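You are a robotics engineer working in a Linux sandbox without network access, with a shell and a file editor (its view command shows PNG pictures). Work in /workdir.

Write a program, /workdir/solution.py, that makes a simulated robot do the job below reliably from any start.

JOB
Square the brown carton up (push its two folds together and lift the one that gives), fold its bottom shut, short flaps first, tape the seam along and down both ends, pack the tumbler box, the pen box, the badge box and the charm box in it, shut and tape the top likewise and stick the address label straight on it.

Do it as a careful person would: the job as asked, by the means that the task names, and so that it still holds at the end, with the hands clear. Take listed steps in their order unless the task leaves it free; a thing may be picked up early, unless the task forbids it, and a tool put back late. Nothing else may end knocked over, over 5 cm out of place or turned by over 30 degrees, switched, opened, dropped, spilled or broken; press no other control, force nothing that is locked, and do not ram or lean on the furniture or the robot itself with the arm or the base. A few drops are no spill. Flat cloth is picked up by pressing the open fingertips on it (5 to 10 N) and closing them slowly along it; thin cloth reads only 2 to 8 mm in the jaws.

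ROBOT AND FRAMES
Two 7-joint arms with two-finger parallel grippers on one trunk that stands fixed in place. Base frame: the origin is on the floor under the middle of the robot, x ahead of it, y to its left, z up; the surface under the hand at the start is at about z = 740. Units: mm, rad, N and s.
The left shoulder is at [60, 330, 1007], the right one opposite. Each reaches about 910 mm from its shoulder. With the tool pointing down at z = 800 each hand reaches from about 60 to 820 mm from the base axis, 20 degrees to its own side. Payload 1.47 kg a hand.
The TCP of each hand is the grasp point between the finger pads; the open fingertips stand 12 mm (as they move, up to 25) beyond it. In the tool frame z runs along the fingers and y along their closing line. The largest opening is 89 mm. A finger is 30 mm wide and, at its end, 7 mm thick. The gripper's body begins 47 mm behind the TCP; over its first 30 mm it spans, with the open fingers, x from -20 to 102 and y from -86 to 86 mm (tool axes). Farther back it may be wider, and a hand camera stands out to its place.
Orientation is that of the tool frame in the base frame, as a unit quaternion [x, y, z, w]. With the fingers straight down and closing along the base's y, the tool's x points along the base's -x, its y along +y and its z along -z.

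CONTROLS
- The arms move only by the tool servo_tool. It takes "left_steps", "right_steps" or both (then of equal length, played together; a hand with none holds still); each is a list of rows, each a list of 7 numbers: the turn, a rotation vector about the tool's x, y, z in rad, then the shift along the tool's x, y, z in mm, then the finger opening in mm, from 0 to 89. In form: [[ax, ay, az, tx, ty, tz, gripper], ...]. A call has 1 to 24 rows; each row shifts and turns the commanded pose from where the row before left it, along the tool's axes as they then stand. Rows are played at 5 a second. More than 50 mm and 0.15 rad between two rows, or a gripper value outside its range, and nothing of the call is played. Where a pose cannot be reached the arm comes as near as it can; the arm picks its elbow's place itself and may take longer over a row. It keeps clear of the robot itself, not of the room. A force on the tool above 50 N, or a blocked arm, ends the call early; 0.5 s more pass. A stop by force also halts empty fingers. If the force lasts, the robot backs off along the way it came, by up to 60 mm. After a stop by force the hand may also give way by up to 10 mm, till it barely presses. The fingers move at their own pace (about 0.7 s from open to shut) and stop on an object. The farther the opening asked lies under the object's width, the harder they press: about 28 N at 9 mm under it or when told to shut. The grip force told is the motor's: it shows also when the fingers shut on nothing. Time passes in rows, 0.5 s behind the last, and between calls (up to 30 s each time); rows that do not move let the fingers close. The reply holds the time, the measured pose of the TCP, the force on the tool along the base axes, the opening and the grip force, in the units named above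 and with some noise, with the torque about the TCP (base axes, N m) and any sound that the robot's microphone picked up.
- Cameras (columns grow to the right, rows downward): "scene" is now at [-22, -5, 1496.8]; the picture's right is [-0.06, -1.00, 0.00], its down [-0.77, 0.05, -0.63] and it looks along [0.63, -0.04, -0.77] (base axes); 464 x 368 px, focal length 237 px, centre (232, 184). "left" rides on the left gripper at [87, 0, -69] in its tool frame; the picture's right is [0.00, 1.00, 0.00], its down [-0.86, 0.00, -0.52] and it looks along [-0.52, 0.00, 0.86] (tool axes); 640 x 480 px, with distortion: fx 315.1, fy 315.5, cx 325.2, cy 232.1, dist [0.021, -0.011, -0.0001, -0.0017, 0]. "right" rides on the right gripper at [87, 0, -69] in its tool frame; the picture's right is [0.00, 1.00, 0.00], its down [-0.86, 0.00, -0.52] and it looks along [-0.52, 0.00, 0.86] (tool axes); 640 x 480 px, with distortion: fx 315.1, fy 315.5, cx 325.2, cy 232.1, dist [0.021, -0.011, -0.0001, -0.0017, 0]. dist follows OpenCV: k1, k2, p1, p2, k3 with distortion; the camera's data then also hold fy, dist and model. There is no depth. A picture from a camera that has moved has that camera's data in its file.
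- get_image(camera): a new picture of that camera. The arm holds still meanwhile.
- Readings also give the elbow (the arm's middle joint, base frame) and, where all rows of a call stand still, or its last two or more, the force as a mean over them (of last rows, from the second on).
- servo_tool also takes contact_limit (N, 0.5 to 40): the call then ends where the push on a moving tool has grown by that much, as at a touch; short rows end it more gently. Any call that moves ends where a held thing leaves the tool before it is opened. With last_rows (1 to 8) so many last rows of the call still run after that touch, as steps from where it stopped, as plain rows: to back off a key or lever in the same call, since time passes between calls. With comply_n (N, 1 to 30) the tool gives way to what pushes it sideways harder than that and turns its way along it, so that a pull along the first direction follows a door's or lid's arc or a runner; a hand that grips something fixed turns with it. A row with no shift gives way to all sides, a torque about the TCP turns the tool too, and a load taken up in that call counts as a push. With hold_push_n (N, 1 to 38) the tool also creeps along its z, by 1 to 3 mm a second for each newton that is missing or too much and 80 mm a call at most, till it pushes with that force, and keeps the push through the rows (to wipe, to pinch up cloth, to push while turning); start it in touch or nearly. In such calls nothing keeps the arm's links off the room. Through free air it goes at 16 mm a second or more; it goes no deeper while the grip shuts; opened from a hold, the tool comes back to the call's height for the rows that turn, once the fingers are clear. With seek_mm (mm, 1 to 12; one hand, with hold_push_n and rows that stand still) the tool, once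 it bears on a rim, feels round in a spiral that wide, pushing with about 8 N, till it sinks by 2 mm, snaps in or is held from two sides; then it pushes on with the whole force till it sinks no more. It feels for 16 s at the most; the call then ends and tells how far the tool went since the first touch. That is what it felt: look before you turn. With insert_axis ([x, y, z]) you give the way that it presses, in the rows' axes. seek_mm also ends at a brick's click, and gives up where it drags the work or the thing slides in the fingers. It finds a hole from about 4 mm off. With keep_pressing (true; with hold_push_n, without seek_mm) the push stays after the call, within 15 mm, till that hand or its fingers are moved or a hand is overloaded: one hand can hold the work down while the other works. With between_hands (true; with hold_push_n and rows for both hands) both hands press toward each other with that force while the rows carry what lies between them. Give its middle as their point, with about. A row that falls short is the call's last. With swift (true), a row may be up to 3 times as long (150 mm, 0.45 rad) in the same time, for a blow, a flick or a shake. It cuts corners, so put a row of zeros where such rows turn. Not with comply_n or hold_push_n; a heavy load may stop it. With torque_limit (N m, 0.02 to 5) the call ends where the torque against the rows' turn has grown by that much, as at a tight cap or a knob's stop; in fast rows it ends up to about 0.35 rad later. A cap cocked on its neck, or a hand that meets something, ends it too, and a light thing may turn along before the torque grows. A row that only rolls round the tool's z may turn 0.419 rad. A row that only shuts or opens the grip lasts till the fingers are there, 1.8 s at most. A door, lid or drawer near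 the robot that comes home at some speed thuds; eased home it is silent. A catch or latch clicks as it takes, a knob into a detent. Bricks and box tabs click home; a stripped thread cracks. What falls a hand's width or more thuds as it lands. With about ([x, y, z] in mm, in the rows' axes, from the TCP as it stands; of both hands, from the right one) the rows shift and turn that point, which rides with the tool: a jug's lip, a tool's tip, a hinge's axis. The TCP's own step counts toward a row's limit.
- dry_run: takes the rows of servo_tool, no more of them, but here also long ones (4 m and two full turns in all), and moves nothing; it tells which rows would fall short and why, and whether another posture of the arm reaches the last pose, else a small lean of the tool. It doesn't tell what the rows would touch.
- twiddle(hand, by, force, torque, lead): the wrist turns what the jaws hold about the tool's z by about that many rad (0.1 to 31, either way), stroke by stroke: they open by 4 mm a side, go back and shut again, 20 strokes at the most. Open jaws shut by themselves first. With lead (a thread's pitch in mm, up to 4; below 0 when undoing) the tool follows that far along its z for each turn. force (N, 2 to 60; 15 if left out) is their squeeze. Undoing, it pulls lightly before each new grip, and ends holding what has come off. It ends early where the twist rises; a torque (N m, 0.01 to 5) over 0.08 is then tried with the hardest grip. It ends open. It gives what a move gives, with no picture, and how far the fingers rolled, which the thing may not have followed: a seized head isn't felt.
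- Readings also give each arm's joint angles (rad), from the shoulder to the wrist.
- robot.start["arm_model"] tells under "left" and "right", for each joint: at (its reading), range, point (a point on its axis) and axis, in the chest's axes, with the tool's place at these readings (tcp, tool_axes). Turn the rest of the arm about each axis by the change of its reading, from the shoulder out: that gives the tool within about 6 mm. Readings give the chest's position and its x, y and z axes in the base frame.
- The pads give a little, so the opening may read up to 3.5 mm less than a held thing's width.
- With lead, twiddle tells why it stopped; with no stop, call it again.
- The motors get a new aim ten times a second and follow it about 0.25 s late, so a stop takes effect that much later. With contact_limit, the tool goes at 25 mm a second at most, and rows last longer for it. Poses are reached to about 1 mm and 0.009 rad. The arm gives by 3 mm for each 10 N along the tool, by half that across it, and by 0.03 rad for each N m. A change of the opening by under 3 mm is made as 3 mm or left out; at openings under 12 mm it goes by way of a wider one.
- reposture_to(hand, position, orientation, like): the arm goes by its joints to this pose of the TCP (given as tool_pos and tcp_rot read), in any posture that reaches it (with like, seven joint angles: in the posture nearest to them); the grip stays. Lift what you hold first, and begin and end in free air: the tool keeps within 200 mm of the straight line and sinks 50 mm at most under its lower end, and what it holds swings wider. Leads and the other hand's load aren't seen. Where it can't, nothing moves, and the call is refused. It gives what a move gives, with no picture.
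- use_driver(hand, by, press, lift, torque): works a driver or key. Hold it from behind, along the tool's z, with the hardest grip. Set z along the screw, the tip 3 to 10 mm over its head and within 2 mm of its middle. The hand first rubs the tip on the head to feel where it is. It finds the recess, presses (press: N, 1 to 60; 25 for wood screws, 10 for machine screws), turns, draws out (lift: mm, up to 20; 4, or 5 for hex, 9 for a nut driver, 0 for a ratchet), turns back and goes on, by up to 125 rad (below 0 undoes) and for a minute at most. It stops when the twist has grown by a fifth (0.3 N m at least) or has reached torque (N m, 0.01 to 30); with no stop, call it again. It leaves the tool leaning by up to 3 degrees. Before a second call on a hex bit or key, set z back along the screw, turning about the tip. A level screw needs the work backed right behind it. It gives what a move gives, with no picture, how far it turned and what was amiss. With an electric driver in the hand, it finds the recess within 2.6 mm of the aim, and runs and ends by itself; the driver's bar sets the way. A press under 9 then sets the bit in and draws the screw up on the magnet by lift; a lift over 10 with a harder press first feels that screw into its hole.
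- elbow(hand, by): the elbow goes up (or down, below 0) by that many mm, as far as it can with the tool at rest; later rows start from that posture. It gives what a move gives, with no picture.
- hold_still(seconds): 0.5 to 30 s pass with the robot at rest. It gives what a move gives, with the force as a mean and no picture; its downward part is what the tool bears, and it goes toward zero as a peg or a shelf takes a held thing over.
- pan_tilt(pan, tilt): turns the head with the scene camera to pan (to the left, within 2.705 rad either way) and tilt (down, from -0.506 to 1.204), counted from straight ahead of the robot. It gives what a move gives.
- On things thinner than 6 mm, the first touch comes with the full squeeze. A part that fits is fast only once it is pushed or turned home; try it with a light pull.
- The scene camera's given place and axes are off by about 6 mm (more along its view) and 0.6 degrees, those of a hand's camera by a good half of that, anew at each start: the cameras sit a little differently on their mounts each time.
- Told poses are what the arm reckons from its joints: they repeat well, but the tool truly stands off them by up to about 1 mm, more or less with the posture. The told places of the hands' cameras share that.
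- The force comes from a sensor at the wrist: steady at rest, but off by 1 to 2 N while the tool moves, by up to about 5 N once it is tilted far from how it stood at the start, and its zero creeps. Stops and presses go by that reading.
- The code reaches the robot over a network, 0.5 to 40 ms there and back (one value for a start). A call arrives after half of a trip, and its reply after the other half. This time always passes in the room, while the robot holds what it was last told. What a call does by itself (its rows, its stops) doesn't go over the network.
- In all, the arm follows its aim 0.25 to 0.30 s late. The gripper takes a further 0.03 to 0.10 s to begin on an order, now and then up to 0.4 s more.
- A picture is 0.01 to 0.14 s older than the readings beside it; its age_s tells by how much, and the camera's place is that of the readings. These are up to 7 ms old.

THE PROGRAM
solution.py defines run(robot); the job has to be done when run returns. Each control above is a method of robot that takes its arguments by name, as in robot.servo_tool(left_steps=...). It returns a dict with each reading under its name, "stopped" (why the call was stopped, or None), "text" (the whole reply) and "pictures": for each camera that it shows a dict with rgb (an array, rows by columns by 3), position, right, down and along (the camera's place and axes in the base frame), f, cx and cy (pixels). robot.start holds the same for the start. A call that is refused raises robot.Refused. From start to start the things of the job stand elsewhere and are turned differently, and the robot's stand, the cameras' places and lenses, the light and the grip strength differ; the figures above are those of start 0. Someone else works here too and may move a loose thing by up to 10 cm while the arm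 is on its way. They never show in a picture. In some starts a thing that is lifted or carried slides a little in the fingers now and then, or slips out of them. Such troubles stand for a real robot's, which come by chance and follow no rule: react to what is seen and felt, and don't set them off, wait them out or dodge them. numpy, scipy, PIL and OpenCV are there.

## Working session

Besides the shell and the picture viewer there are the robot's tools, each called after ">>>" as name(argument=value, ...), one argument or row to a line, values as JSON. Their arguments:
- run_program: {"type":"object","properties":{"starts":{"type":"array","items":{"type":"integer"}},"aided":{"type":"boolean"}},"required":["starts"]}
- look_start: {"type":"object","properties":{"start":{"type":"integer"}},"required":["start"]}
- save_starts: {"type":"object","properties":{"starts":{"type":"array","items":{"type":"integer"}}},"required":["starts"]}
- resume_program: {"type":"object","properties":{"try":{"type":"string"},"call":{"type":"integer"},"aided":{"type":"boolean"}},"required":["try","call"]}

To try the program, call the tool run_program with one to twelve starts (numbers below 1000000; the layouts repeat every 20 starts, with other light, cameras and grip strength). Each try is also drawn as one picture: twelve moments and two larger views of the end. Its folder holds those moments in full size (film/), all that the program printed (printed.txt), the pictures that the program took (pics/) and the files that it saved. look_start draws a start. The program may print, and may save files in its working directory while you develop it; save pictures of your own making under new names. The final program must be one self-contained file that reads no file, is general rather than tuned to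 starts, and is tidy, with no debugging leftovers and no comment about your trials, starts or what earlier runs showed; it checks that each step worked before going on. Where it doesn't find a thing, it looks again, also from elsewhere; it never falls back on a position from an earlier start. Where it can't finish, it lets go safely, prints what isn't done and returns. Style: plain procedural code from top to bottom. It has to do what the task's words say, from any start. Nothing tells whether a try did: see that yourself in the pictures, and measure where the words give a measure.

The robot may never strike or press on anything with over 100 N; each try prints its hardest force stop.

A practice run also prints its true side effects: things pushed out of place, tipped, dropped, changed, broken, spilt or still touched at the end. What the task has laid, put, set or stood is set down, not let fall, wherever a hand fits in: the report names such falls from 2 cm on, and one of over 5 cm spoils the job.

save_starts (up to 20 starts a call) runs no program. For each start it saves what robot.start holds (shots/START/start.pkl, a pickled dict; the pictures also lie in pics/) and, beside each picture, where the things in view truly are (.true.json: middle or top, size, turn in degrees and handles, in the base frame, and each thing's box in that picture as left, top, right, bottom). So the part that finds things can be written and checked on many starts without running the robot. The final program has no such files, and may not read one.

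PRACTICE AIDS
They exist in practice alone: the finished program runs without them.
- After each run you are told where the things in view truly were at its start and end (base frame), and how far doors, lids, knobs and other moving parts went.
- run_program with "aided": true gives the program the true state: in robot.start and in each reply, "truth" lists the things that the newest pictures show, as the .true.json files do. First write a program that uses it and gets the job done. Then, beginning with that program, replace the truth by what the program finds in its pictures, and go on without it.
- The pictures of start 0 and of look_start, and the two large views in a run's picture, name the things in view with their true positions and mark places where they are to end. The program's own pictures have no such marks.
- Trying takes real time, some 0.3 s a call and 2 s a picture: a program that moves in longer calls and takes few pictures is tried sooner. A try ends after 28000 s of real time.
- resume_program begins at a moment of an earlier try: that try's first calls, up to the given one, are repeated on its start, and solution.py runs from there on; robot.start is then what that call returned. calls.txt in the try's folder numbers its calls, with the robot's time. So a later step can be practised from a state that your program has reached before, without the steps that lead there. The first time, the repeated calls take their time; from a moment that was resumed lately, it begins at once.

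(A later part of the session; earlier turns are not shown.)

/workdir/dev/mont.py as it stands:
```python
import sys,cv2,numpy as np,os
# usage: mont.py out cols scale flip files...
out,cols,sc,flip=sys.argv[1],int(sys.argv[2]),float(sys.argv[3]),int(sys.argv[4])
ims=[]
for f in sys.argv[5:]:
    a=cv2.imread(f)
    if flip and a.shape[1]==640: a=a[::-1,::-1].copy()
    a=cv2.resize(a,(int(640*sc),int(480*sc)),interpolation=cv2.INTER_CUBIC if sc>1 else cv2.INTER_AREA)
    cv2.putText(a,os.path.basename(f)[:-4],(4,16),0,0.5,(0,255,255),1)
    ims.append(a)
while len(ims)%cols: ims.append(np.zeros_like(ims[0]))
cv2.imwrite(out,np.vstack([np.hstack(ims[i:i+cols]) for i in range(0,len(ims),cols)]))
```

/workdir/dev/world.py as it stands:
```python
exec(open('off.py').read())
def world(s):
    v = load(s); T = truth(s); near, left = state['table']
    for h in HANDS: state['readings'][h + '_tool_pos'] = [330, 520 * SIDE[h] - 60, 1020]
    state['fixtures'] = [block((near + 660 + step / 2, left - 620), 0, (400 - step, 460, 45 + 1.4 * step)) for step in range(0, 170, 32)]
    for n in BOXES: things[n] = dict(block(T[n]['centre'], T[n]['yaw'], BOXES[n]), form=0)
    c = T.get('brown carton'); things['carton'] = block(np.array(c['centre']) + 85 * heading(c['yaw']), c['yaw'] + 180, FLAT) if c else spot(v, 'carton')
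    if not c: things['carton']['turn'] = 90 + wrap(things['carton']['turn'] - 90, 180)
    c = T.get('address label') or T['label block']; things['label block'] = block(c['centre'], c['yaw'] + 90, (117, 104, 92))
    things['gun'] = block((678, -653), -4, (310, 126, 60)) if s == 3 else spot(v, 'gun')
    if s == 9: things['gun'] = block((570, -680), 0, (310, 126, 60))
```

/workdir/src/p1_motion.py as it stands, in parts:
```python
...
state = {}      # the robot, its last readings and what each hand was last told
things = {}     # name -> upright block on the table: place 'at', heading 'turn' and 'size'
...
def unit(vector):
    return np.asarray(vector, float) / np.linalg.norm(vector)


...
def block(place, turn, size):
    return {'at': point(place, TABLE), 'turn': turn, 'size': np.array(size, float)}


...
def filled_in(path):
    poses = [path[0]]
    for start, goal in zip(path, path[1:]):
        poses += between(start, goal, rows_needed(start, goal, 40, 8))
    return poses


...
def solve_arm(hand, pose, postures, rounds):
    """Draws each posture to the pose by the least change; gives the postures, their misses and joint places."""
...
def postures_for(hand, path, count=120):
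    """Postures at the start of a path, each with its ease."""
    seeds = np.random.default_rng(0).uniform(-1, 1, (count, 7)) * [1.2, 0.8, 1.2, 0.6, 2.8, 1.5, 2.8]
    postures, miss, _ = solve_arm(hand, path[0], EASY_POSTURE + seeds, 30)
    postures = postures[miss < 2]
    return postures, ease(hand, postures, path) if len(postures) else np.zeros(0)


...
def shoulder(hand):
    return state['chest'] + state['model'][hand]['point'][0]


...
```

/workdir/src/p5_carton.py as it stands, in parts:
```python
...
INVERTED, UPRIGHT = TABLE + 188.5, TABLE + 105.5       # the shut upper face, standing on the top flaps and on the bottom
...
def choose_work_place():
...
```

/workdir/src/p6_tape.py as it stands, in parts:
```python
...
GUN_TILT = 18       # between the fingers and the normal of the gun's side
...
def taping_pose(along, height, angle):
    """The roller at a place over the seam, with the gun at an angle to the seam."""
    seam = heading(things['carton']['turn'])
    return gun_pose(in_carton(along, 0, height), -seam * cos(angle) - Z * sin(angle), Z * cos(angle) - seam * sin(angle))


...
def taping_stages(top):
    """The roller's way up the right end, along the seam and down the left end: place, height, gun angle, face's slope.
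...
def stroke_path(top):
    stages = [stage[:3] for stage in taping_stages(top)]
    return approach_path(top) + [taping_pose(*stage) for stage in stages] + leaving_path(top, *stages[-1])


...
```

```bash
cd /workdir/dev; cat > h2.py <<'E'
exec(open('world.py').read())
np.set_printoptions(precision=2)
world(3); choose_work_place(); things.pop('gun')
def trace(q, path):
    Q=[];J=[];M=[]
    for pose in filled_in(path):
        q, miss, j = solve_arm('right', pose, q, 3); Q.append(q); J.append(j); M.append(miss)
    return np.array(Q),np.array(J),np.array(M)
for turn in (105,120):
  for top in (INVERTED,UPRIGHT):
    things['carton']=block((500,-230),turn,(247,177,top-740))
    for t in (0,10,20,30):
        state['gun slip']=4,t-GUN_TILT; p=stroke_path(top)
        q,sc=postures_for('right',p,300)
        Q,J,M=trace(q,p)
        neg=(Q[:,:,5].max(0)<0)&(M.max(0)<3)&(abs(q[:,0])<2)
        if not neg.any(): print(turn,top,t,'none'); continue
        tot=np.where(neg,np.minimum(sc,-Q[:,:,5].max(0)),-9); i=np.argmax(tot)
        print(turn,top,t,'ease %.2f'%sc[i],q[i],'j6 %.2f..%.2f'%(Q[:,i,5].min(),Q[:,i,5].max()),'end',Q[-1,i],'elbow',J[-1,i,3].round(),'n',(tot>0.1).sum())
E
OMP_NUM_THREADS=1 python3 h2.py
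```

```text
105 928.5 0 ease 0.22 [ 1.61  0.23 -2.29  2.43 -1.03 -1.21 -1.4 ] j6 -1.28..-0.23 end [ 2.53  1.42 -1.86  2.46 -0.6  -0.23 -2.64] elbow [-146. -123. 1066.] n 10
105 928.5 10 ease 0.08 [ 1.19 -1.11 -0.89  2.19  2.07 -0.32  1.21] j6 -1.24..-0.32 end [ 2.06  0.63 -0.84  1.95  1.63 -0.98  1.1 ] elbow [   1. -133. 1222.] n 0
105 928.5 20 ease 0.24 [ 1.39 -1.17 -0.97  1.91  2.44 -0.59  0.72] j6 -0.88..-0.11 end [-0.98 -1.07  1.84  1.59  2.49 -0.8   0.47] elbow [ -46.  -83. 1135.] n 1
105 928.5 30 ease 0.20 [ 1.67 -1.32 -0.87  1.72  2.26 -0.95  0.76] j6 -1.36..-0.84 end [ 1.62  0.77 -0.43  1.38  1.91 -1.36  0.68] elbow [  69.  -90. 1183.] n 9
105 845.5 0 none
105 845.5 10 none
105 845.5 20 none
105 845.5 30 ease 0.11 [ 1.52 -1.39 -1.04  1.92  2.31 -0.77  0.65] j6 -1.40..-0.45 end [ 1.53  0.87 -0.26  1.47  1.82 -1.4   0.91] elbow [  85.  -74. 1157.] n 1
120 928.5 0 none
120 928.5 10 ease 0.07 [ 1.69 -1.43 -0.91  1.81  2.14 -0.7   0.74] j6 -1.27..-0.53 end [ 2.38  0.26 -0.91  2.45  1.28 -1.16  1.35] elbow [  13. -227. 1282.] n 0
120 928.5 20 none
120 928.5 30 none
120 845.5 0 none
120 845.5 10 none
120 845.5 20 ease 0.09 [ 1.81 -1.64 -0.93  1.77  2.1  -0.92  0.58] j6 -1.36..-0.45 end [ 2.4   0.72 -0.93  2.31  1.65 -0.93  1.44] elbow [ -71. -152. 1206.] n 0
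120 845.5 30 none
```

```bash
cd /workdir/dev; cat > h3.py <<'E'
exec(open('world.py').read())
np.set_printoptions(precision=2)
world(3); choose_work_place(); things.pop('gun')
def sols(pose, n=1500):
    seeds=np.random.default_rng(0).uniform(-1,1,(n,7))*[2.5,1.8,2.5,0.5,3,1.6,3]+[0.5,0,0,2.2,0,0.2,0]
    q,miss,j=solve_arm('right',pose,seeds,30); k=miss<1; q,j=q[k],j[k]
    w=pose[0]-247*pose[1][:,2]; n_=unit(w-shoulder('right')); up=unit(Z-n_*(n_@Z)); rt=np.cross(n_,up)
    e=j[:,3]-shoulder('right'); return q,np.degrees(np.arctan2(e@rt,e@up)),j
turn=int(sys.argv[1]); t=int(sys.argv[2])
for top in (INVERTED,UPRIGHT):
    things['carton']=block((500,-230),turn,(247,177,top-740)); state['gun slip']=4,t-GUN_TILT
    st=taping_stages(top); print('top',top,' psi:', ''.join('%14d'%p for p in range(-60,91,30)))
    for s in [st[0],st[3],st[4],st[6],st[8],st[9],st[10],st[12],st[14],st[15],st[-1]]:
        pose=taping_pose(*s[:3]); q,psi,j=sols(pose); row=''
        for p in range(-60,91,30):
            k=(abs(psi-p)<7)&(q[:,5]<0)
            if k.any(): i=np.where(k)[0][np.argmin(abs(psi[k]-p))]; row+='  %5.2f %5.2f '%(q[i,4],q[i,5])
            else:
                k=abs(psi-p)<7
                if k.any(): i=np.where(k)[0][np.argmin(abs(psi[k]-p))]; row+=' (%5.2f %5.2f)'%(q[i,4],q[i,5])
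                else: row+=' '*14
        print('%5d %4d %4d'%(s[0],s[1]-top,s[2]),'    ',row, (pose[0]-247*pose[1][:,2]).round())
E
export OMP_NUM_THREADS=1; python3 h3.py 120 18 & python3 h3.py 120 5 > ../tmp/a.txt; wait; cat ../tmp/a.txt
```

```text
top 928.5  psi:            -60           -30             0            30            60            90
 -134  -48  143       ( 2.32  2.12)  -1.25 -1.65   -1.62 -1.42   -2.02 -1.18   -2.63 -0.99    2.84 -0.96  [ 480. -667. 1015.]
 -134   -8  143       ( 2.32  2.14)  -1.27 -1.66   -1.63 -1.42   -2.05 -1.19   -2.64 -1.01    2.82 -0.98  [ 480. -667. 1055.]
 -120   11  108       ( 2.11  1.91)  -1.34 -1.53   -1.64 -1.19   -2.03 -0.84   -2.93 -0.60    2.24 -0.74  [ 413. -551. 1183.]
  -72   11  100       ( 2.08  1.80)  -1.34 -1.44   -1.57 -1.07   -1.93 -0.67    3.02 -0.42    1.88 -0.71  [ 371. -479. 1197.]
  -24   11   92        -1.13 -1.66   -1.31 -1.33   -1.50 -0.91   -1.79 -0.46    1.89 -0.40    1.52 -0.84  [ 329. -406. 1205.]
    0   11   88        -1.15 -1.59   -1.31 -1.23   -1.45 -0.80    1.49 -0.01    1.55 -0.50    1.40 -0.95  [ 308. -369. 1208.]
   24   11   80        -1.17 -1.43   -1.29 -1.03   -1.33 -0.59    0.90 -0.28    1.33 -0.74    1.25 -1.20  [ 278. -317. 1209.]
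   72   11   65        -1.21 -0.95   -1.01 -0.47    1.00 -0.47    1.22 -0.91    1.15 -1.32    1.03 -1.66  [ 219. -215. 1196.]
  120   11   50         2.02 -0.03    1.30 -0.51    1.30 -0.97    1.19 -1.39  (-2.13  1.59) (-2.42  1.96) [ 163. -117. 1166.]
  134   -6   12         1.66 -0.59    1.45 -1.04    1.28 -1.44  (-2.09  1.74) (-2.47  2.15) (-3.04  2.33) [ 101.  -11. 1011.]
  134  -48   12         1.62 -0.64    1.42 -1.08    1.25 -1.48  (-2.11  1.77) (-2.48  2.14) (-3.05  2.32) [101. -11. 969.]
top 845.5  psi:            -60           -30             0            30            60            90
 -134  -48  143       ( 2.37  2.10)  -1.22 -1.64   -1.59 -1.41   -1.99 -1.19   -2.57 -0.99    2.82 -0.96  [ 480. -667.  932.]
 -134   -8  143       ( 2.33  2.11)  -1.24 -1.65   -1.60 -1.41   -2.00 -1.18   -2.59 -0.99    2.83 -0.95  [ 480. -667.  972.]
 -120   11  108       ( 2.20  1.91)  -1.25 -1.54   -1.52 -1.19   -1.86 -0.81   -2.69 -0.50    2.13 -0.64  [ 413. -551. 1100.]
  -72   11  100       ( 2.18  1.76)  -1.20 -1.49   -1.39 -1.10   -1.60 -0.68    0.38 -0.08    1.63 -0.64  [ 371. -479. 1114.]
  -24   11   92       ( 2.20  1.55)  -1.12 -1.39   -1.22 -0.99   -1.14 -0.52    0.79 -0.36    1.23 -0.78  [ 329. -406. 1122.]
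    0   11   88        -0.94 -1.66   -1.07 -1.32   -1.10 -0.91   -0.73 -0.51    0.79 -0.53    1.10 -0.93  [ 308. -369. 1125.]
   24   11   80        -0.92 -1.51   -0.96 -1.15   -0.81 -0.79    0.05 -0.58    0.82 -0.81    0.96 -1.18  [ 278. -317. 1126.]
   72   11   65        -0.77 -1.01   -0.31 -0.75    0.46 -0.79    0.81 -1.09    0.84 -1.44  (-2.41  1.31) [ 219. -215. 1113.]
  120   11   50        -0.09 -0.50    0.91 -0.74    1.04 -1.13    0.98 -1.53  (-2.34  1.54) (-2.64  1.84) [ 163. -117. 1083.]
  134   -6   12         1.62 -0.67    1.41 -1.13    1.24 -1.51  (-2.14  1.81) (-2.53  2.17) ( 3.05  2.32) [101. -11. 928.]
  134  -48   12         1.63 -0.71    1.42 -1.14    1.23 -1.53  (-2.17  1.84) (-2.59  2.20) ( 3.05  2.32) [101. -11. 886.]
top 928.5  psi:            -60           -30             0            30            60            90
 -134  -48  143       ( 2.54  2.04)  -1.03 -1.66   -1.35 -1.39   -1.67 -1.08   -2.16 -0.77    3.05 -0.61  [ 448. -634.  982.]
 -134   -8  143       ( 2.51  2.03)  -1.04 -1.66   -1.35 -1.39   -1.70 -1.06   -2.20 -0.76    3.03 -0.62  [ 448. -634. 1022.]
 -120   11  108       ( 2.37  1.89)  -1.07 -1.61   -1.32 -1.26   -1.56 -0.89   -2.01 -0.50    2.14 -0.45  [ 395. -542. 1131.]
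  -72   11  100       ( 2.38  1.82)  -1.05 -1.57   -1.23 -1.21   -1.37 -0.80    1.72 -0.02    1.42 -0.56  [ 357. -476. 1143.]
  -24   11   92       ( 2.35  1.62)  -0.99 -1.53   -1.11 -1.12   -1.07 -0.72    3.01 -0.02    1.05 -0.68  [ 318. -410. 1151.]
    0   11   88       ( 2.34  1.48)  -0.97 -1.42   -1.02 -1.06   -0.84 -0.68    0.28 -0.51    0.95 -0.81  [ 299. -376. 1153.]
   24   11   80        -0.82 -1.62   -0.90 -1.30   -0.84 -0.94   -0.35 -0.66    0.57 -0.72    0.88 -1.04  [ 273. -331. 1155.]
   72   11   65        -0.74 -1.22   -0.53 -0.94    0.03 -0.81    0.58 -0.97    0.75 -1.26    0.73 -1.55  [ 221. -240. 1146.]
  120   11   50        -0.32 -0.77    0.41 -0.79    0.77 -1.07    0.81 -1.40    0.74 -1.66  (-2.65  1.55) [ 171. -154. 1124.]
  134   -6   12         0.88 -0.76    1.00 -1.13    0.94 -1.49  (-2.39  1.54) (-2.70  1.82) (-3.05  1.93) [118. -63. 999.]
  134  -48   12         0.96 -0.84    1.01 -1.21    0.92 -1.57  (-2.42  1.60) (-2.78  1.87) ( 3.05  1.94) [118. -63. 957.]
top 845.5  psi:            -60           -30             0            30            60            90
 -134  -48  143       ( 2.63  2.07)  -1.00 -1.66   -1.32 -1.41   -1.65 -1.12   -2.11 -0.82   -3.05 -0.64  [ 448. -634.  899.]
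 -134   -8  143       ( 2.57  2.05)  -1.02 -1.66   -1.33 -1.40   -1.66 -1.10   -2.13 -0.79    3.05 -0.62  [ 448. -634.  939.]
 -120   11  108       ( 2.49  1.95)  -1.00 -1.66   -1.24 -1.33   -1.44 -0.95   -1.73 -0.53    2.13 -0.35  [ 395. -542. 1048.]
  -72   11  100       ( 2.51  1.85)  -0.94 -1.66   -1.12 -1.31   -1.22 -0.92   -1.08 -0.47    0.96 -0.40  [ 357. -476. 1060.]
  -24   11   92       ( 2.53  1.63)  -0.84 -1.63   -0.95 -1.29   -0.89 -0.88   -0.47 -0.61    0.60 -0.65  [ 318. -410. 1068.]
    0   11   88       ( 2.55  1.48)  -0.77 -1.59   -0.83 -1.27   -0.71 -0.95   -0.19 -0.72    0.54 -0.81  [ 299. -376. 1070.]
   24   11   80       ( 2.60  1.24)  -0.64 -1.52   -0.63 -1.29   -0.38 -1.01    0.07 -0.94    0.48 -1.07  [ 273. -331. 1072.]
   72   11   65        -0.34 -1.42   -0.19 -1.30    0.03 -1.26    0.24 -1.33    0.35 -1.46    0.37 -1.61  [ 221. -240. 1063.]
  120   11   50         0.13 -1.01    0.47 -1.16    0.59 -1.39    0.57 -1.65  (-2.72  1.29) (-2.95  1.43) [ 171. -154. 1041.]
  134   -6   12         1.04 -0.89    1.03 -1.28    0.91 -1.63  (-2.47  1.70) (-2.85  1.93) ( 2.90  1.94) [118. -63. 916.]
  134  -48   12         1.12 -0.94    1.06 -1.33    0.92 -1.66  (-2.51  1.79) (-2.94  2.00) ( 2.84  1.98) [118. -63. 874.]
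```

```bash
cd /workdir/runs; grep "SPOT\|RAISED" 038_start5/log.txt | cut -c1-150 | head -30; echo; awk '/== pack_boxes/{f=1} f' 038_start14/log.txt | grep "SPOT.*carton\|RAISED\|inside" | cut -c1-200 | head -30; echo;  awk '/== pack charm/{f=1} f' 038_start12/log.txt | cut -c1-170 | head -50
```

```text
8 SPOT v01 carton [ 418.9 -158.9] 62.5 form 0 clear 
8 SPOT v01 gun [ 481.5 -449.7] 35.5 form 0 clear true [476.0, -442.0, 769.0] 35.0
8 SPOT v01 label block [574.6 184.2] 14.0 form 0 UNCLEAR true [571.0, 189.0, 785.0] -78.0
8 SPOT v01 tumbler box [503.7 331.9] -16.2 form 0 clear true [501.0, 340.0, 768.0] -20.0
8 SPOT v01 pen box [405.5 214.1] 21.8 form 0 clear true [405.0, 222.0, 752.0] 21.0
8 SPOT v01 badge box [609.4  56.7] 90.9 form 1 clear true [619.0, 63.0, 755.0] 91.0
8 SPOT v01 charm box None true [675.0, 208.0, 752.0] -177.0
12 SPOT v02 gun [ 477.4 -441.8] 34.7 form 0 clear true [476.0, -442.0, 769.0] 35.0
15 SPOT v03 carton [ 411.4 -153.3] 61.3 form 0 UNCLEAR 
16 SPOT v04 carton [ 410.2 -154.4] 61.4 form 0 UNCLEAR 
19 SPOT v05 carton [ 411.7 -158.6] 61.9 form 0 clear 
19 SPOT v06 label block None 
19 SPOT v07 label block [574.6 184.2] 14.0 form 0 UNCLEAR true [571.0, 189.0, 785.0] -78.0
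19 SPOT v08 label block None true [571.0, 189.0, 785.0] -78.0
19 SPOT v09 label block None true [571.0, 189.0, 785.0] -78.0
19 SPOT v10 label block None true [571.0, 189.0, 785.0] -78.0
22 SPOT v11 label block [570.6 185.4] 12.0 form 0 clear 
22 SPOT v12 label block None 
22 SPOT v13 label block [571.5 185.8] 12.4 form 0 clear 
22 SPOT v14 label block None 
26 SPOT v15 label block [676.4 -43.3] 88.5 form 0 UNCLEAR true [571.0, 189.0, 785.0] -78.0
31 SPOT v16 label block [769.7 339.2] 75.8 form 0 UNCLEAR true [571.0, 189.0, 785.0] -78.0
35 SPOT v17 label block None true [571.0, 189.0, 785.0] -78.0
35 SPOT v18 label block [669.3 -43.2] 88.5 form 0 UNCLEAR true [571.0, 189.0, 785.0] -78.0
39 SPOT v19 label block [763.1 338.8] 75.9 form 0 UNCLEAR true [571.0, 189.0, 785.0] -78.0
43 SPOT v20 label block None true [571.0, 189.0, 785.0] -78.0
43 RAISED survey RuntimeError('the label block was not found')

637 == inside tumbler box
640    -> inside True
690 == inside pen box
694    -> inside True
698 == inside badge box
702    -> inside False
703 SPOT v41 carton [ 523.3 -192.7] 119.2 form 0 clear true [ 524.5 -195.5  792. ] 119.0 kbf=90 ktf=1 kw=90 ftf=-0 lbf=90 ltf=0 lw=90 rtf=0 rw=90
746 == inside badge box
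749    -> inside True
822 == inside charm box
825    -> inside True
827 SPOT v49 carton [ 523.7 -192.7] 119.2 form 0 UNCLEAR true [ 524.5 -195.5  792. ] 119.0 kbf=90 ktf=1 kw=90 ftf=-0 lbf=90 ltf=0 lw=90 rtf=0 rw=90
828 SPOT v50 carton [ 523.  -192.9] -60.7 form 0 UNCLEAR true [ 524.5 -195.5  792. ] 119.0 kbf=90 ktf=1 kw=90 ftf=-0 lbf=90 ltf=0 lw=90 rtf=0 rw=90
831 SPOT v51 carton [ 421.2 -111.1] 147.8 form 0 UNCLEAR true [ 524.5 -195.5  792. ] 119.0 kbf=90 ktf=1 kw=90 ftf=-0 ltf=0 lw=90 rbf=90 rtf=0 rw=90
834 SPOT v52 carton [ 527.2 -194.6] 120.2 form 0 UNCLEAR 
834 SPOT v53 carton [ 538.9 -181.7] 122.2 form 0 clear 
836 SPOT v54 carton [ 523.6 -192.7] 119.4 form 0 UNCLEAR true [ 524.5 -195.5  792. ] 119.0 kbf=90 ktf=1 kw=90 ftf=-0 lbf=90 ltf=0 lw=90 rtf=0 rw=90
837 SPOT v55 carton [ 523.6 -193. ] 119.4 form 0 UNCLEAR true [ 524.5 -195.5  792. ] 119.0 kbf=90 ktf=1 kw=90 ftf=-0 lbf=90 ltf=0 lw=90 rtf=0 rw=90
840 SPOT v56 carton [ 524.  -193.5] 119.0 form 0 UNCLEAR true [ 524.5 -195.5  792. ] 119.0 kbf=90 ktf=1 kw=90 ftf=-0 ltf=0 lw=90 rbf=90 rtf=0 rw=90
843 SPOT v57 carton [ 523.  -192.9] -60.7 form 0 UNCLEAR true [ 524.5 -195.5  792. ] 119.0 kbf=90 ktf=1 kw=90 ftf=-0 lbf=90 ltf=0 lw=90 rtf=0 rw=90
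847 SPOT v58 carton [ 527.3 -189.1] 121.5 form 0 UNCLEAR true [ 524.5 -195.5  792. ] 119.0 ktf=1 kw=90 ftf=-0 lbf=90 ltf=0 lw=90 rtf=0 rw=90
850 SPOT v59 carton [ 523.1 -193. ] 119.4 form 0 UNCLEAR true [ 524.5 -195.5  792. ] 119.0 kbf=90 ktf=1 kw=90 ftf=-0 ltf=0 lw=90 rtf=0 rw=90
852 SPOT v60 carton [ 421.3 -112.5] 148.2 form 0 UNCLEAR true [ 524.5 -195.5  792. ] 119.0 kbf=90 ktf=1 kw=90 ftf=-0 ltf=0 lw=90 rtf=0 rw=90
855 SPOT v61 carton [ 526.7 -194.5] 120.4 form 0 UNCLEAR 
861 SPOT v62 carton [ 529.6 -198.8] 118.5 form 0 UNCLEAR true [ 524.5 -195.5  792. ] 119.0 ktf=1 kw=90 ftf=-0 ltf=0 lw=90 rtf=0 rw=90
868 SPOT v63 carton [ 523.1 -193.2] 119.6 form 0 UNCLEAR true [ 524.5 -195.5  792. ] 119.0 kbf=90 ktf=1 kw=90 ftf=-0 lbf=90 ltf=0 lw=90 rtf=0 rw=90
870 SPOT v64 carton [ 423.6 -113. ] -32.2 form 0 UNCLEAR true [ 524.5 -195.5  792. ] 119.0 kbf=90 ktf=1 kw=90 ftf=-0 ltf=0 lw=90 rbf=90 rtf=0 rw=90
874 SPOT v65 carton [ 526.5 -194.3] 120.2 form 0 UNCLEAR 
877 SPOT v66 carton [ 531.1 -195.3] 116.3 form 0 UNCLEAR 
879 SPOT v67 carton [ 523.1 -192.6] -60.7 form 0 UNCLEAR true [ 524.5 -195.5  792. ] 119.0 kbf=90 ktf=1 kw=90 ftf=-0 lbf=90 ltf=0 lw=90 rtf=0 rw=90

950 == pack charm box 74 777.0
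950 == carry charm box right (0, 15, 0) 960 41.0
950 == seize right charm box (0, 15, 0)
953 travel<seize r [385 148 878] F[-0.1 -1.1 -0.2] w69.9  
953 SPOT v62 charm box [342.  149.3] 0.0 form 0 clear true [341.0, 150.0, 752.0] 0.0
955 seize<carry r [360 150 807] F[-0.1 -0.9 -0.1] w69.9  
957 seize<carry r [353 150 779] F[-0.2 -1.5  1.5] w69.9  STOP stopped in row 1 (right hand): the force on the tool changed by as much as was asked; the commanded pose now
958 set_jaws<seize r [353 150 779] F[-0.3 -1.4  1.5] w69.9  
961 back_off<seize r [381 150 883] F[-0.1 -0.9 -0.1] w69.9  
962 back_off<seize r [381 150 883] F[-0.1 -0.8 -0.2] w69.9  
962    -> seize False
962 == inside charm box
965 travel<look r [ 451 -242 1086] F[-0.4 -0.3 -0.2] w88.8  
965    -> inside False
966 travel<look r [ 451 -242 1136] F[-0.3 -0.3 -0.1] w88.8  
966 SPOT v64 carton [ 502.1 -228.6] 119.1 form 0 UNCLEAR true [ 501.5 -230.   792. ] 119.0 kbf=90 ktf=1 kw=90 ftf=-0 lbf=90 ltf=-0 lw=90 rtf=-0 rw=90
967 travel<look r [ 450 -241 1136] F[-0.2 -0.3  0. ] w88.8  
967 SPOT v65 carton [ 502.  -228.7] 118.8 form 0 UNCLEAR true [ 501.5 -230.   792. ] 119.0 kbf=90 ktf=1 kw=90 ftf=-0 lbf=90 ltf=-0 lw=90 rtf=-0 rw=90
970 travel<look r [ 477 -276 1136] F[ 0.1  0.2 -0.1] w88.8  
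970 SPOT v66 carton [ 503.7 -230.3] 118.8 form 0 UNCLEAR true [ 501.5 -230.   792. ] 119.0 kbf=90 ktf=1 kw=90 ftf=-0 ltf=-0 lw=90 rbf=90 rtf=-0 rw=90
973 travel<look r [ 461 -201 1137] F[-0.1 -0.8 -0.1] w88.8  
973 SPOT v67 carton [ 502.7 -228.4] 119.5 form 0 UNCLEAR true [ 501.5 -230.   792. ] 119.0 kbf=90 ktf=1 kw=90 ftf=-0 lbf=90 ltf=-0 lw=90 rtf=-0 rw=90
973 SPOT v68 carton [ 521.8 -223.9] 121.5 form 0 clear true [ 501.5 -230.   792. ] 119.0 kbf=90 ktf=1 kw=90 ftf=-0 lbf=90 ltf=-0 lw=90 rtf=-0 rw=90
976 travel<look r [ 470 -236 1136] F[-0.4  0.1  0.3] w88.8  
976 SPOT v69 carton [ 503.4 -228.6] 119.4 form 0 UNCLEAR true [ 501.5 -230.   792. ] 119.0 kbf=90 ktf=1 kw=90 ftf=-0 lbf=90 ltf=-0 lw=90 rtf=-0 rw=90
977 travel<look r [ 452 -242 1136] F[-0.4 -0.4 -0.2] w88.8  
977 SPOT v70 carton [ 502.2 -229.6] 119.4 form 0 UNCLEAR true [ 501.5 -230.   792. ] 119.0 kbf=90 ktf=1 kw=90 ftf=-0 lbf=90 ltf=-0 lw=90 rtf=-0 rw=90
979 travel<look r [ 477 -276 1137] F[-0.3 -0.2 -0.5] w88.8  
979 SPOT v71 carton [ 504.4 -229.9] 119.0 form 0 UNCLEAR true [ 501.5 -230.   792. ] 119.0 kbf=90 ktf=1 kw=90 ftf=-0 ltf=-0 lw=90 rbf=90 rtf=-0 rw=90
983 travel<look r [ 463 -200 1137] F[-0.1 -0.6 -0.2] w88.8  
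983 SPOT v72 carton [ 502.8 -227.8] 118.4 form 0 UNCLEAR true [ 501.5 -230.   792. ] 119.0 kbf=90 ktf=1 kw=90 ftf=-0 lbf=90 ltf=-0 lw=90 rtf=-0 rw=90
987 travel<park r [ 327 -580 1015] F[-0.8 -0.4  0. ] w88.8  
990 travel<look l [ 608  121 1140] F[-0.2 -0.1  0.2] w88.8  
990 SPOT v73 carton [ 510.2 -232.2] 118.5 form 0 UNCLEAR 
995 travel<park l [ 330  459 1020] F[-0.2 -0.5 -0.1] w88.8  
997 travel<look r [ 458 -244 1137] F[-0.2 -0.4  0.1] w88.8  
997 SPOT v74 carton [ 503.  -229.4] -60.3 form 0 UNCLEAR true [ 501.5 -230.   792. ] 119.0 kbf=90 ktf=1 kw=90 ftf=-0 lbf=90 ltf=-0 lw=90 rtf=-0 rw=90
1000 travel<look r [ 478 -276 1136] F[-0.5  0.1 -0.2] w88.8  
1000 SPOT v75 carton [ 504.6 -230.9] 119.0 form 0 UNCLEAR true [ 501.5 -230.   792. ] 119.0 kbf=90 ktf=1 kw=90 ftf=-0 ltf=-0 lw=90 rbf=90 rtf=-0 rw=90
1003 travel<look r [ 462 -200 1137] F[-0.3 -0.7  0. ] w88.8  
1003 SPOT v76 carton [ 502.1 -228.3] 120.1 form 0 UNCLEAR true [ 501.5 -230.   792. ] 119.0 kbf=90 ktf=1 kw=90 ftf=-0 lbf=90 ltf=-0 lw=90 rtf=-0 rw=90
1008 travel<park r [ 328 -579 1016] F[-0.3 -0.4 -0.1] w88.8  
1011 travel<look l [ 364  131 1140] F[ 0.  -0.6  0. ] w88.8  
1011 SPOT v77 carton [ 512.  -231.5] 119.9 form 0 UNCLEAR true [ 501.5 -230.   792. ] 119.0 kbf=90 ktf=1 kw=90 ltf=-0 lw=90 rbf=90 rtf=-0 rw=90
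1014 travel<park l [ 330  459 1020] F[-0.2 -0.4  0. ] w88.8  
1018 travel<look r [ 460 -245 1137] F[-0.3 -0.5  0.3] w88.8  
1018 SPOT v78 carton [ 502.5 -229.5] 119.5 form 0 UNCLEAR true [ 501.5 -230.   792. ] 119.0 kbf=90 ktf=1 kw=90 ftf=-0 lbf=90 ltf=-0 lw=90 rtf=-0 rw=90
1021 travel<look r [ 477 -276 1136] F[-0.2 -0.3  0. ] w88.8  
1021 SPOT v79 carton [ 504.  -229.9] 119.0 form 0 UNCLEAR true [ 501.5 -230.   792. ] 119.0 kbf=90 ktf=1 kw=90 ftf=-0 ltf=-0 lw=90 rbf=90 rtf=-0 rw=90
1025 travel<look r [ 462 -200 1138] F[ 0.  -0.8  0.1] w88.8  
```

```bash
cd /workdir/runs; awk '/== pack badge/{f=1} f' 038_start14/log.txt | cut -c1-170 | head -12; sed -n '/^15 SPOT v03/,/^26 SPOT/p' 038_start5/log.txt | cut -c1-200; python3 ../dev/mont.py ../tmp/m.png 3 0.7 0 038_start5/v05.png 038_start5/v06.png 038_start5/v08.png 038_start12/v62.png 038_start14/v49.png 038_start12/v64.png
```

```text
695 == pack badge box 82 747
695 == carry badge box right (0, 15, 0) 960 39.0
695 == seize right badge box (0, 15, 0)
698 travel<seize r [466  77 897] F[ 0.1  0.8 -0.4] w51.9  
698 SPOT v39 badge box [473.9  51.2] 20.4 form 0 clear true [474.0, 50.0, 755.0] 110.0
698    -> seize False
698 == inside badge box
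702 travel<look r [ 475 -210 1088] F[-0.5  0.9  0.2] w88.9  
702    -> inside False
703 travel<look r [ 475 -210 1139] F[0.  0.7 0. ] w88.9  
703 SPOT v41 carton [ 523.3 -192.7] 119.2 form 0 clear true [ 524.5 -195.5  792. ] 119.0 kbf=90 ktf=1 kw=90 ftf=-0 lbf=90 ltf=0 lw=90 rtf=0 rw=90
706 travel<park r [ 332 -583 1017] F[-0.4  0.7  0. ] w88.9  
15 SPOT v03 carton [ 411.4 -153.3] 61.3 form 0 UNCLEAR 
16 travel<look r [ 365 -176 1054] F[ 0.2  0.2 -0.2] w88.8  
16 SPOT v04 carton [ 410.2 -154.4] 61.4 form 0 UNCLEAR 
19 travel<look r [ 398 -204 1054] F[-0.2 -0.1 -0.1] w88.8  
19 SPOT v05 carton [ 411.7 -158.6] 61.9 form 0 clear 
19 SPOT v06 label block None 
19 SPOT v07 label block [574.6 184.2] 14.0 form 0 UNCLEAR true [571.0, 189.0, 785.0] -78.0
19 SPOT v08 label block None true [571.0, 189.0, 785.0] -78.0
19 SPOT v09 label block None true [571.0, 189.0, 785.0] -78.0
19 SPOT v10 label block None true [571.0, 189.0, 785.0] -78.0
22 travel<look r [ 452 -192 1047] F[ 0.   0.3 -0.1] w88.8  
22 SPOT v11 label block [570.6 185.4] 12.0 form 0 clear 
22 SPOT v12 label block None 
22 SPOT v13 label block [571.5 185.8] 12.4 form 0 clear 
22 SPOT v14 label block None 
26 travel<look r [ 451 -460 1048] F[0.2 0.3 0.1] w88.8  
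26 SPOT v15 label block [676.4 -43.3] 88.5 form 0 UNCLEAR true [571.0, 189.0, 785.0] -78.0
```

View /workdir/tmp/m.png

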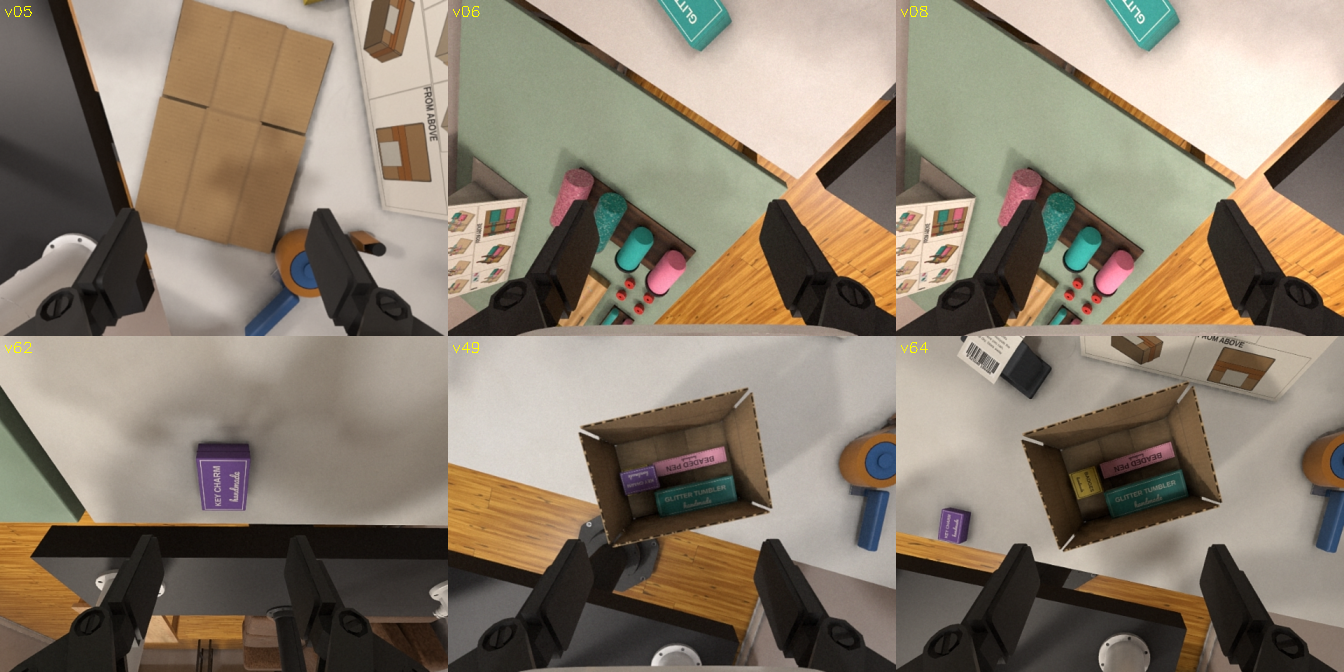

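```bash
cd /workdir/runs; for s in 1 4 14; do echo start $s; awk '/== poise_gun/{f=1} f{print} /== can_follow/{if(f)exit}' 038_start$s/log.txt | cut -c1-140; done; awk '/== can_follow/{f=1} f' 038_start4/log.txt | grep -v "HUB\|can_follow" | cut -c1-180 | head -30; awk '/== run_tape/{f=1} f{print} /== lift_gun/{if(f)exit}' 038_start14/log.txt | cut -c1-130 | tail -42
```

```text
start 1
378 == poise_gun 928.5
382 poise_gun<tape_seam r [ 453 -566 1022] F[ 0.7  0.2 -3.9] w22.1 g28  
382 HUB v26 [ 82.3 -10.2] true centre [48.2  4.6 14.9] handle [-45.8   4.7  -1.9]
387 travel<poise_gun r [ 574 -359 1190] F[ 1.   0.1 -3.9] w22.1 g28  
388 poise_gun<tape_seam r [ 574 -359 1190] F[ 0.9  0.2 -4.3] w22.1 g28  
391 poise_gun<tape_seam r [ 574 -358 1190] F[ 1.   0.1 -4. ] w22.1 g28  
394 poise_gun<tape_seam r [ 574 -360 1190] F[ 0.8  0.1 -4. ] w22.1 g28  
397 poise_gun<tape_seam r [ 575 -360 1188] F[ 1.3  0.  -4. ] w22.1 g28  
398 HUB v27 [ 81.3 -10. ] true centre [47.   4.3 18.4] handle [-46.3   3.3   1.3]
398 == can_follow right
start 4
283 == poise_gun 928.5
286 poise_gun<tape_seam r [ 453 -566 1020] F[-0.1 -0.4 -4.1] w22.1 g28  
286 HUB v15 [ 77.2 -14.2] true centre [40.9  3.7 17.4] handle [-52.2   2.9  -0.3]
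290 travel<poise_gun r [ 587 -379 1187] F[-0.8 -0.4 -3.1] w22.1 g28  
291 poise_gun<tape_seam r [ 586 -379 1188] F[-0.9 -0.5 -3.2] w22.1 g28  
294 poise_gun<tape_seam r [ 586 -380 1188] F[-0.7 -0.3 -3.4] w22.1 g28  
297 poise_gun<tape_seam r [ 586 -381 1188] F[-0.7 -0.5 -3.2] w22.1 g28  
300 poise_gun<tape_seam r [ 586 -382 1187] F[-0.7 -0.3 -3.6] w22.1 g28  
301 HUB v16 [ 75.7 -14.4] true centre [42.6  3.4 17.9] handle [-51.3   3.4   0.8]
301 == can_follow right
start 14
350 == poise_gun 928.5
353 poise_gun<tape_seam r [ 453 -567 1019] F[-0.2  0.3 -4.2] w22.0 g28  
353 HUB v18 [ 78.6 -13.5] true centre [41.6  2.8 17.7] handle [-52.4   1.6   0.6]
354 change_posture<change_posture r [ 453 -566 1050] F[ 0.   0.4 -4. ] w22.0 g28  
360 change_posture<change_posture r [ 611 -340 1190] F[ 0.4  3.2 -2.6] w22.0 g28  
360 POSTURE right [ 0.6 -0.5 -1.   2.2 -0.4  0.9 -0.3] [ 1.5 -0.9 -1.1  2.4  0.6 -0.7  0.6] 
360 poise_gun<tape_seam r [ 611 -340 1190] F[ 0.6  3.3 -2.7] w22.0 g28  
363 poise_gun<tape_seam r [ 612 -339 1190] F[ 0.   3.1 -2.6] w22.0 g28  
366 poise_gun<tape_seam r [ 612 -341 1189] F[ 0.1  2.3 -2.2] w22.0 g28  
369 poise_gun<tape_seam r [ 612 -342 1189] F[ 0.2  2.3 -1.7] w22.0 g28  
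370 HUB v19 [ 77.2 -12.9] true centre [41.8  1.9 17.4] handle [-51.5   1.2   0.5]
370 == can_follow right
304 change_posture<change_posture r [ 586 -379 1187] F[-0.6 -0.3 -3.7] w22.1 g28  
304 POSTURE right [ 1.8 -1.4 -1.   1.6  2.3 -0.9  0.5] [ 1.9 -1.5 -0.8  1.6  2.1 -1.   0.7] 
309 POSTURE right [ 1.9 -1.5 -0.8  1.6  2.1 -1.   0.7] [ 0.7 -0.7 -0.4  2.   2.6 -1.1  1.9] the right arm has no posture for its next move
309 RAISED poise_gun RuntimeError('a move was stopped: the right arm has no posture for its next move')
309 == lift_gun 928.5
309 == lay_gun_down
312 POSTURE right [ 0.7 -0.7 -0.4  2.   2.6 -1.1  1.9] [ 0.7 -0.7 -0.4  2.   2.6 -1.1  1.9] the right arm has no posture for its next move
312 RAISED lay_gun_down RuntimeError('a move was stopped: the right arm has no posture for its next move')
312 RAISED tape_seam RuntimeError('a move was stopped: the right arm has no posture for its next move')
312 == let_go
312 == lay_gun_down
316 POSTURE right [ 0.7 -0.7 -0.4  2.   2.6 -1.1  1.9] [ 0.7 -0.7 -0.4  2.   2.6 -1.1  1.9] the right arm has no posture for its next move
316 RAISED lay_gun_down RuntimeError('a move was stopped: the right arm has no posture for its next move')
316 RAISED let_go RuntimeError('a move was stopped: the right arm has no posture for its next move')
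403 roll<run_tape r [ 671 -456  995] F[ 3.8 -4.6 -2.6] w22.9 g28  
404 roll<run_tape r [ 670 -456  996] F[ 5.8 -6.2 -1.4] w22.9 g28  
405 roll<run_tape r [ 670 -455 1008] F[ 4.5 -5.7 -2.2] w22.9 g28 : rip 
405    -> roll 3.6
408 round_corner<run_tape r [ 663 -442 1040] F[ 3.8 -4.2 -2.5] w22.9 g28  
409 round_corner<run_tape r [ 663 -435 1045] F[ 0.7  2.3 -1.2] w22.0 g28 : rip 
409 == roll 1
412 roll<run_tape r [ 630 -374 1100] F[0.5 2.7 5.1] w22.4 g28  
413 roll<run_tape r [ 630 -374 1100] F[0.6 1.9 7.2] w22.4 g28  
415 roll<run_tape r [ 613 -344 1106] F[1.2 1.  8.4] w22.4 g28 : rip 
417 roll<run_tape r [ 596 -312 1112] F[0.9 1.6 7.7] w22.4 g28 : rip 
419 roll<run_tape r [ 579 -280 1117] F[0.3 1.  7.5] w22.4 g28 : rip 
421 roll<run_tape r [ 561 -248 1121] F[0.6 1.1 9.2] w22.0 g28 : rip, rip 
423 roll<run_tape r [ 544 -214 1124] F[1.  1.1 8. ] w22.0 g28 : rip 
423    -> roll 2.9
423 == hold_beside_seam 928.5
425 back_off<hold_beside_seam l [ 491 -116  968] F[ 1.7  1.9 -0.5] w75.9  STOP stopped in row 3 (left hand): the held thing left t
426 back_off<hold_beside_seam l [ 491 -116  968] F[ 1.7  1.7 -0.5] w75.9  
426 back_off<hold_beside_seam l [ 491 -116  968] F[ 1.6  1.8 -0.6] w75.9  
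429 hold_beside_seam<run_tape l [557 -72 981] F[ 0.4  2.2 -0.8] w0.0  
429 == bear_down left 22
430 bear_down<hold_beside_seam l [557 -72 955] F[ 0.2  2.3 -0.8] w0.0  
431 bear_down<hold_beside_seam l [558 -72 955] F[-1.4  4.6  7.4] w0.0  
432 bear_down<hold_beside_seam l [558 -72 954] F[-3.4  7.6 17.4] w0.0  
433 bear_down<hold_beside_seam l [559 -71 954] F[-4.8  9.8 21.8] w0.0  
433    -> bear_down -0.9
433 == roll 2.8555851110563735
435 roll<run_tape r [ 519 -171 1126] F[0.7 1.5 7.5] w22.0 g28 : rip 
437 roll<run_tape r [ 495 -128 1124] F[1.1 1.3 8.6] w22.0 g28 : rip 
440 roll<run_tape r [ 472  -85 1118] F[1. 1. 9.] w22.0 g28 : rip 
442 roll<run_tape r [ 449  -44 1109] F[1.1 1.7 7.6] w22.0 g28 : rip 
445 roll<run_tape r [ 426    0 1094] F[-1.2  5.5  2.5] w22.0 g28 : rip 
445 roll<run_tape r [ 425    0 1088] F[-1.2  6.4 -1.4] w22.0 g28 : rip 
446 roll<run_tape r [ 426    0 1082] F[-1.4  6.4 -2.4] w22.0 g28  
447 roll<run_tape r [ 426    0 1075] F[-1.4  6.  -2.3] w22.0 g28  
448 roll<run_tape r [ 425    0 1072] F[-2.   5.9 -2.2] w22.0 g29  
448    -> roll 20.0
450 round_corner<run_tape r [ 422    7 1067] F[-1.   5.1 -2.4] w22.4 g28 : rip STOP the right arm fell short
450    joints [[-0.51, -0.98, 1.32, 2.27, 3.01, -0.07, 0.34]] [array([ 400.4,   46.3, 1037.2])] 8]
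heard: rip
450 RAISED run_tape RuntimeError('a move was stopped: the right arm fell short')
450 == lift_gun 928.5
```

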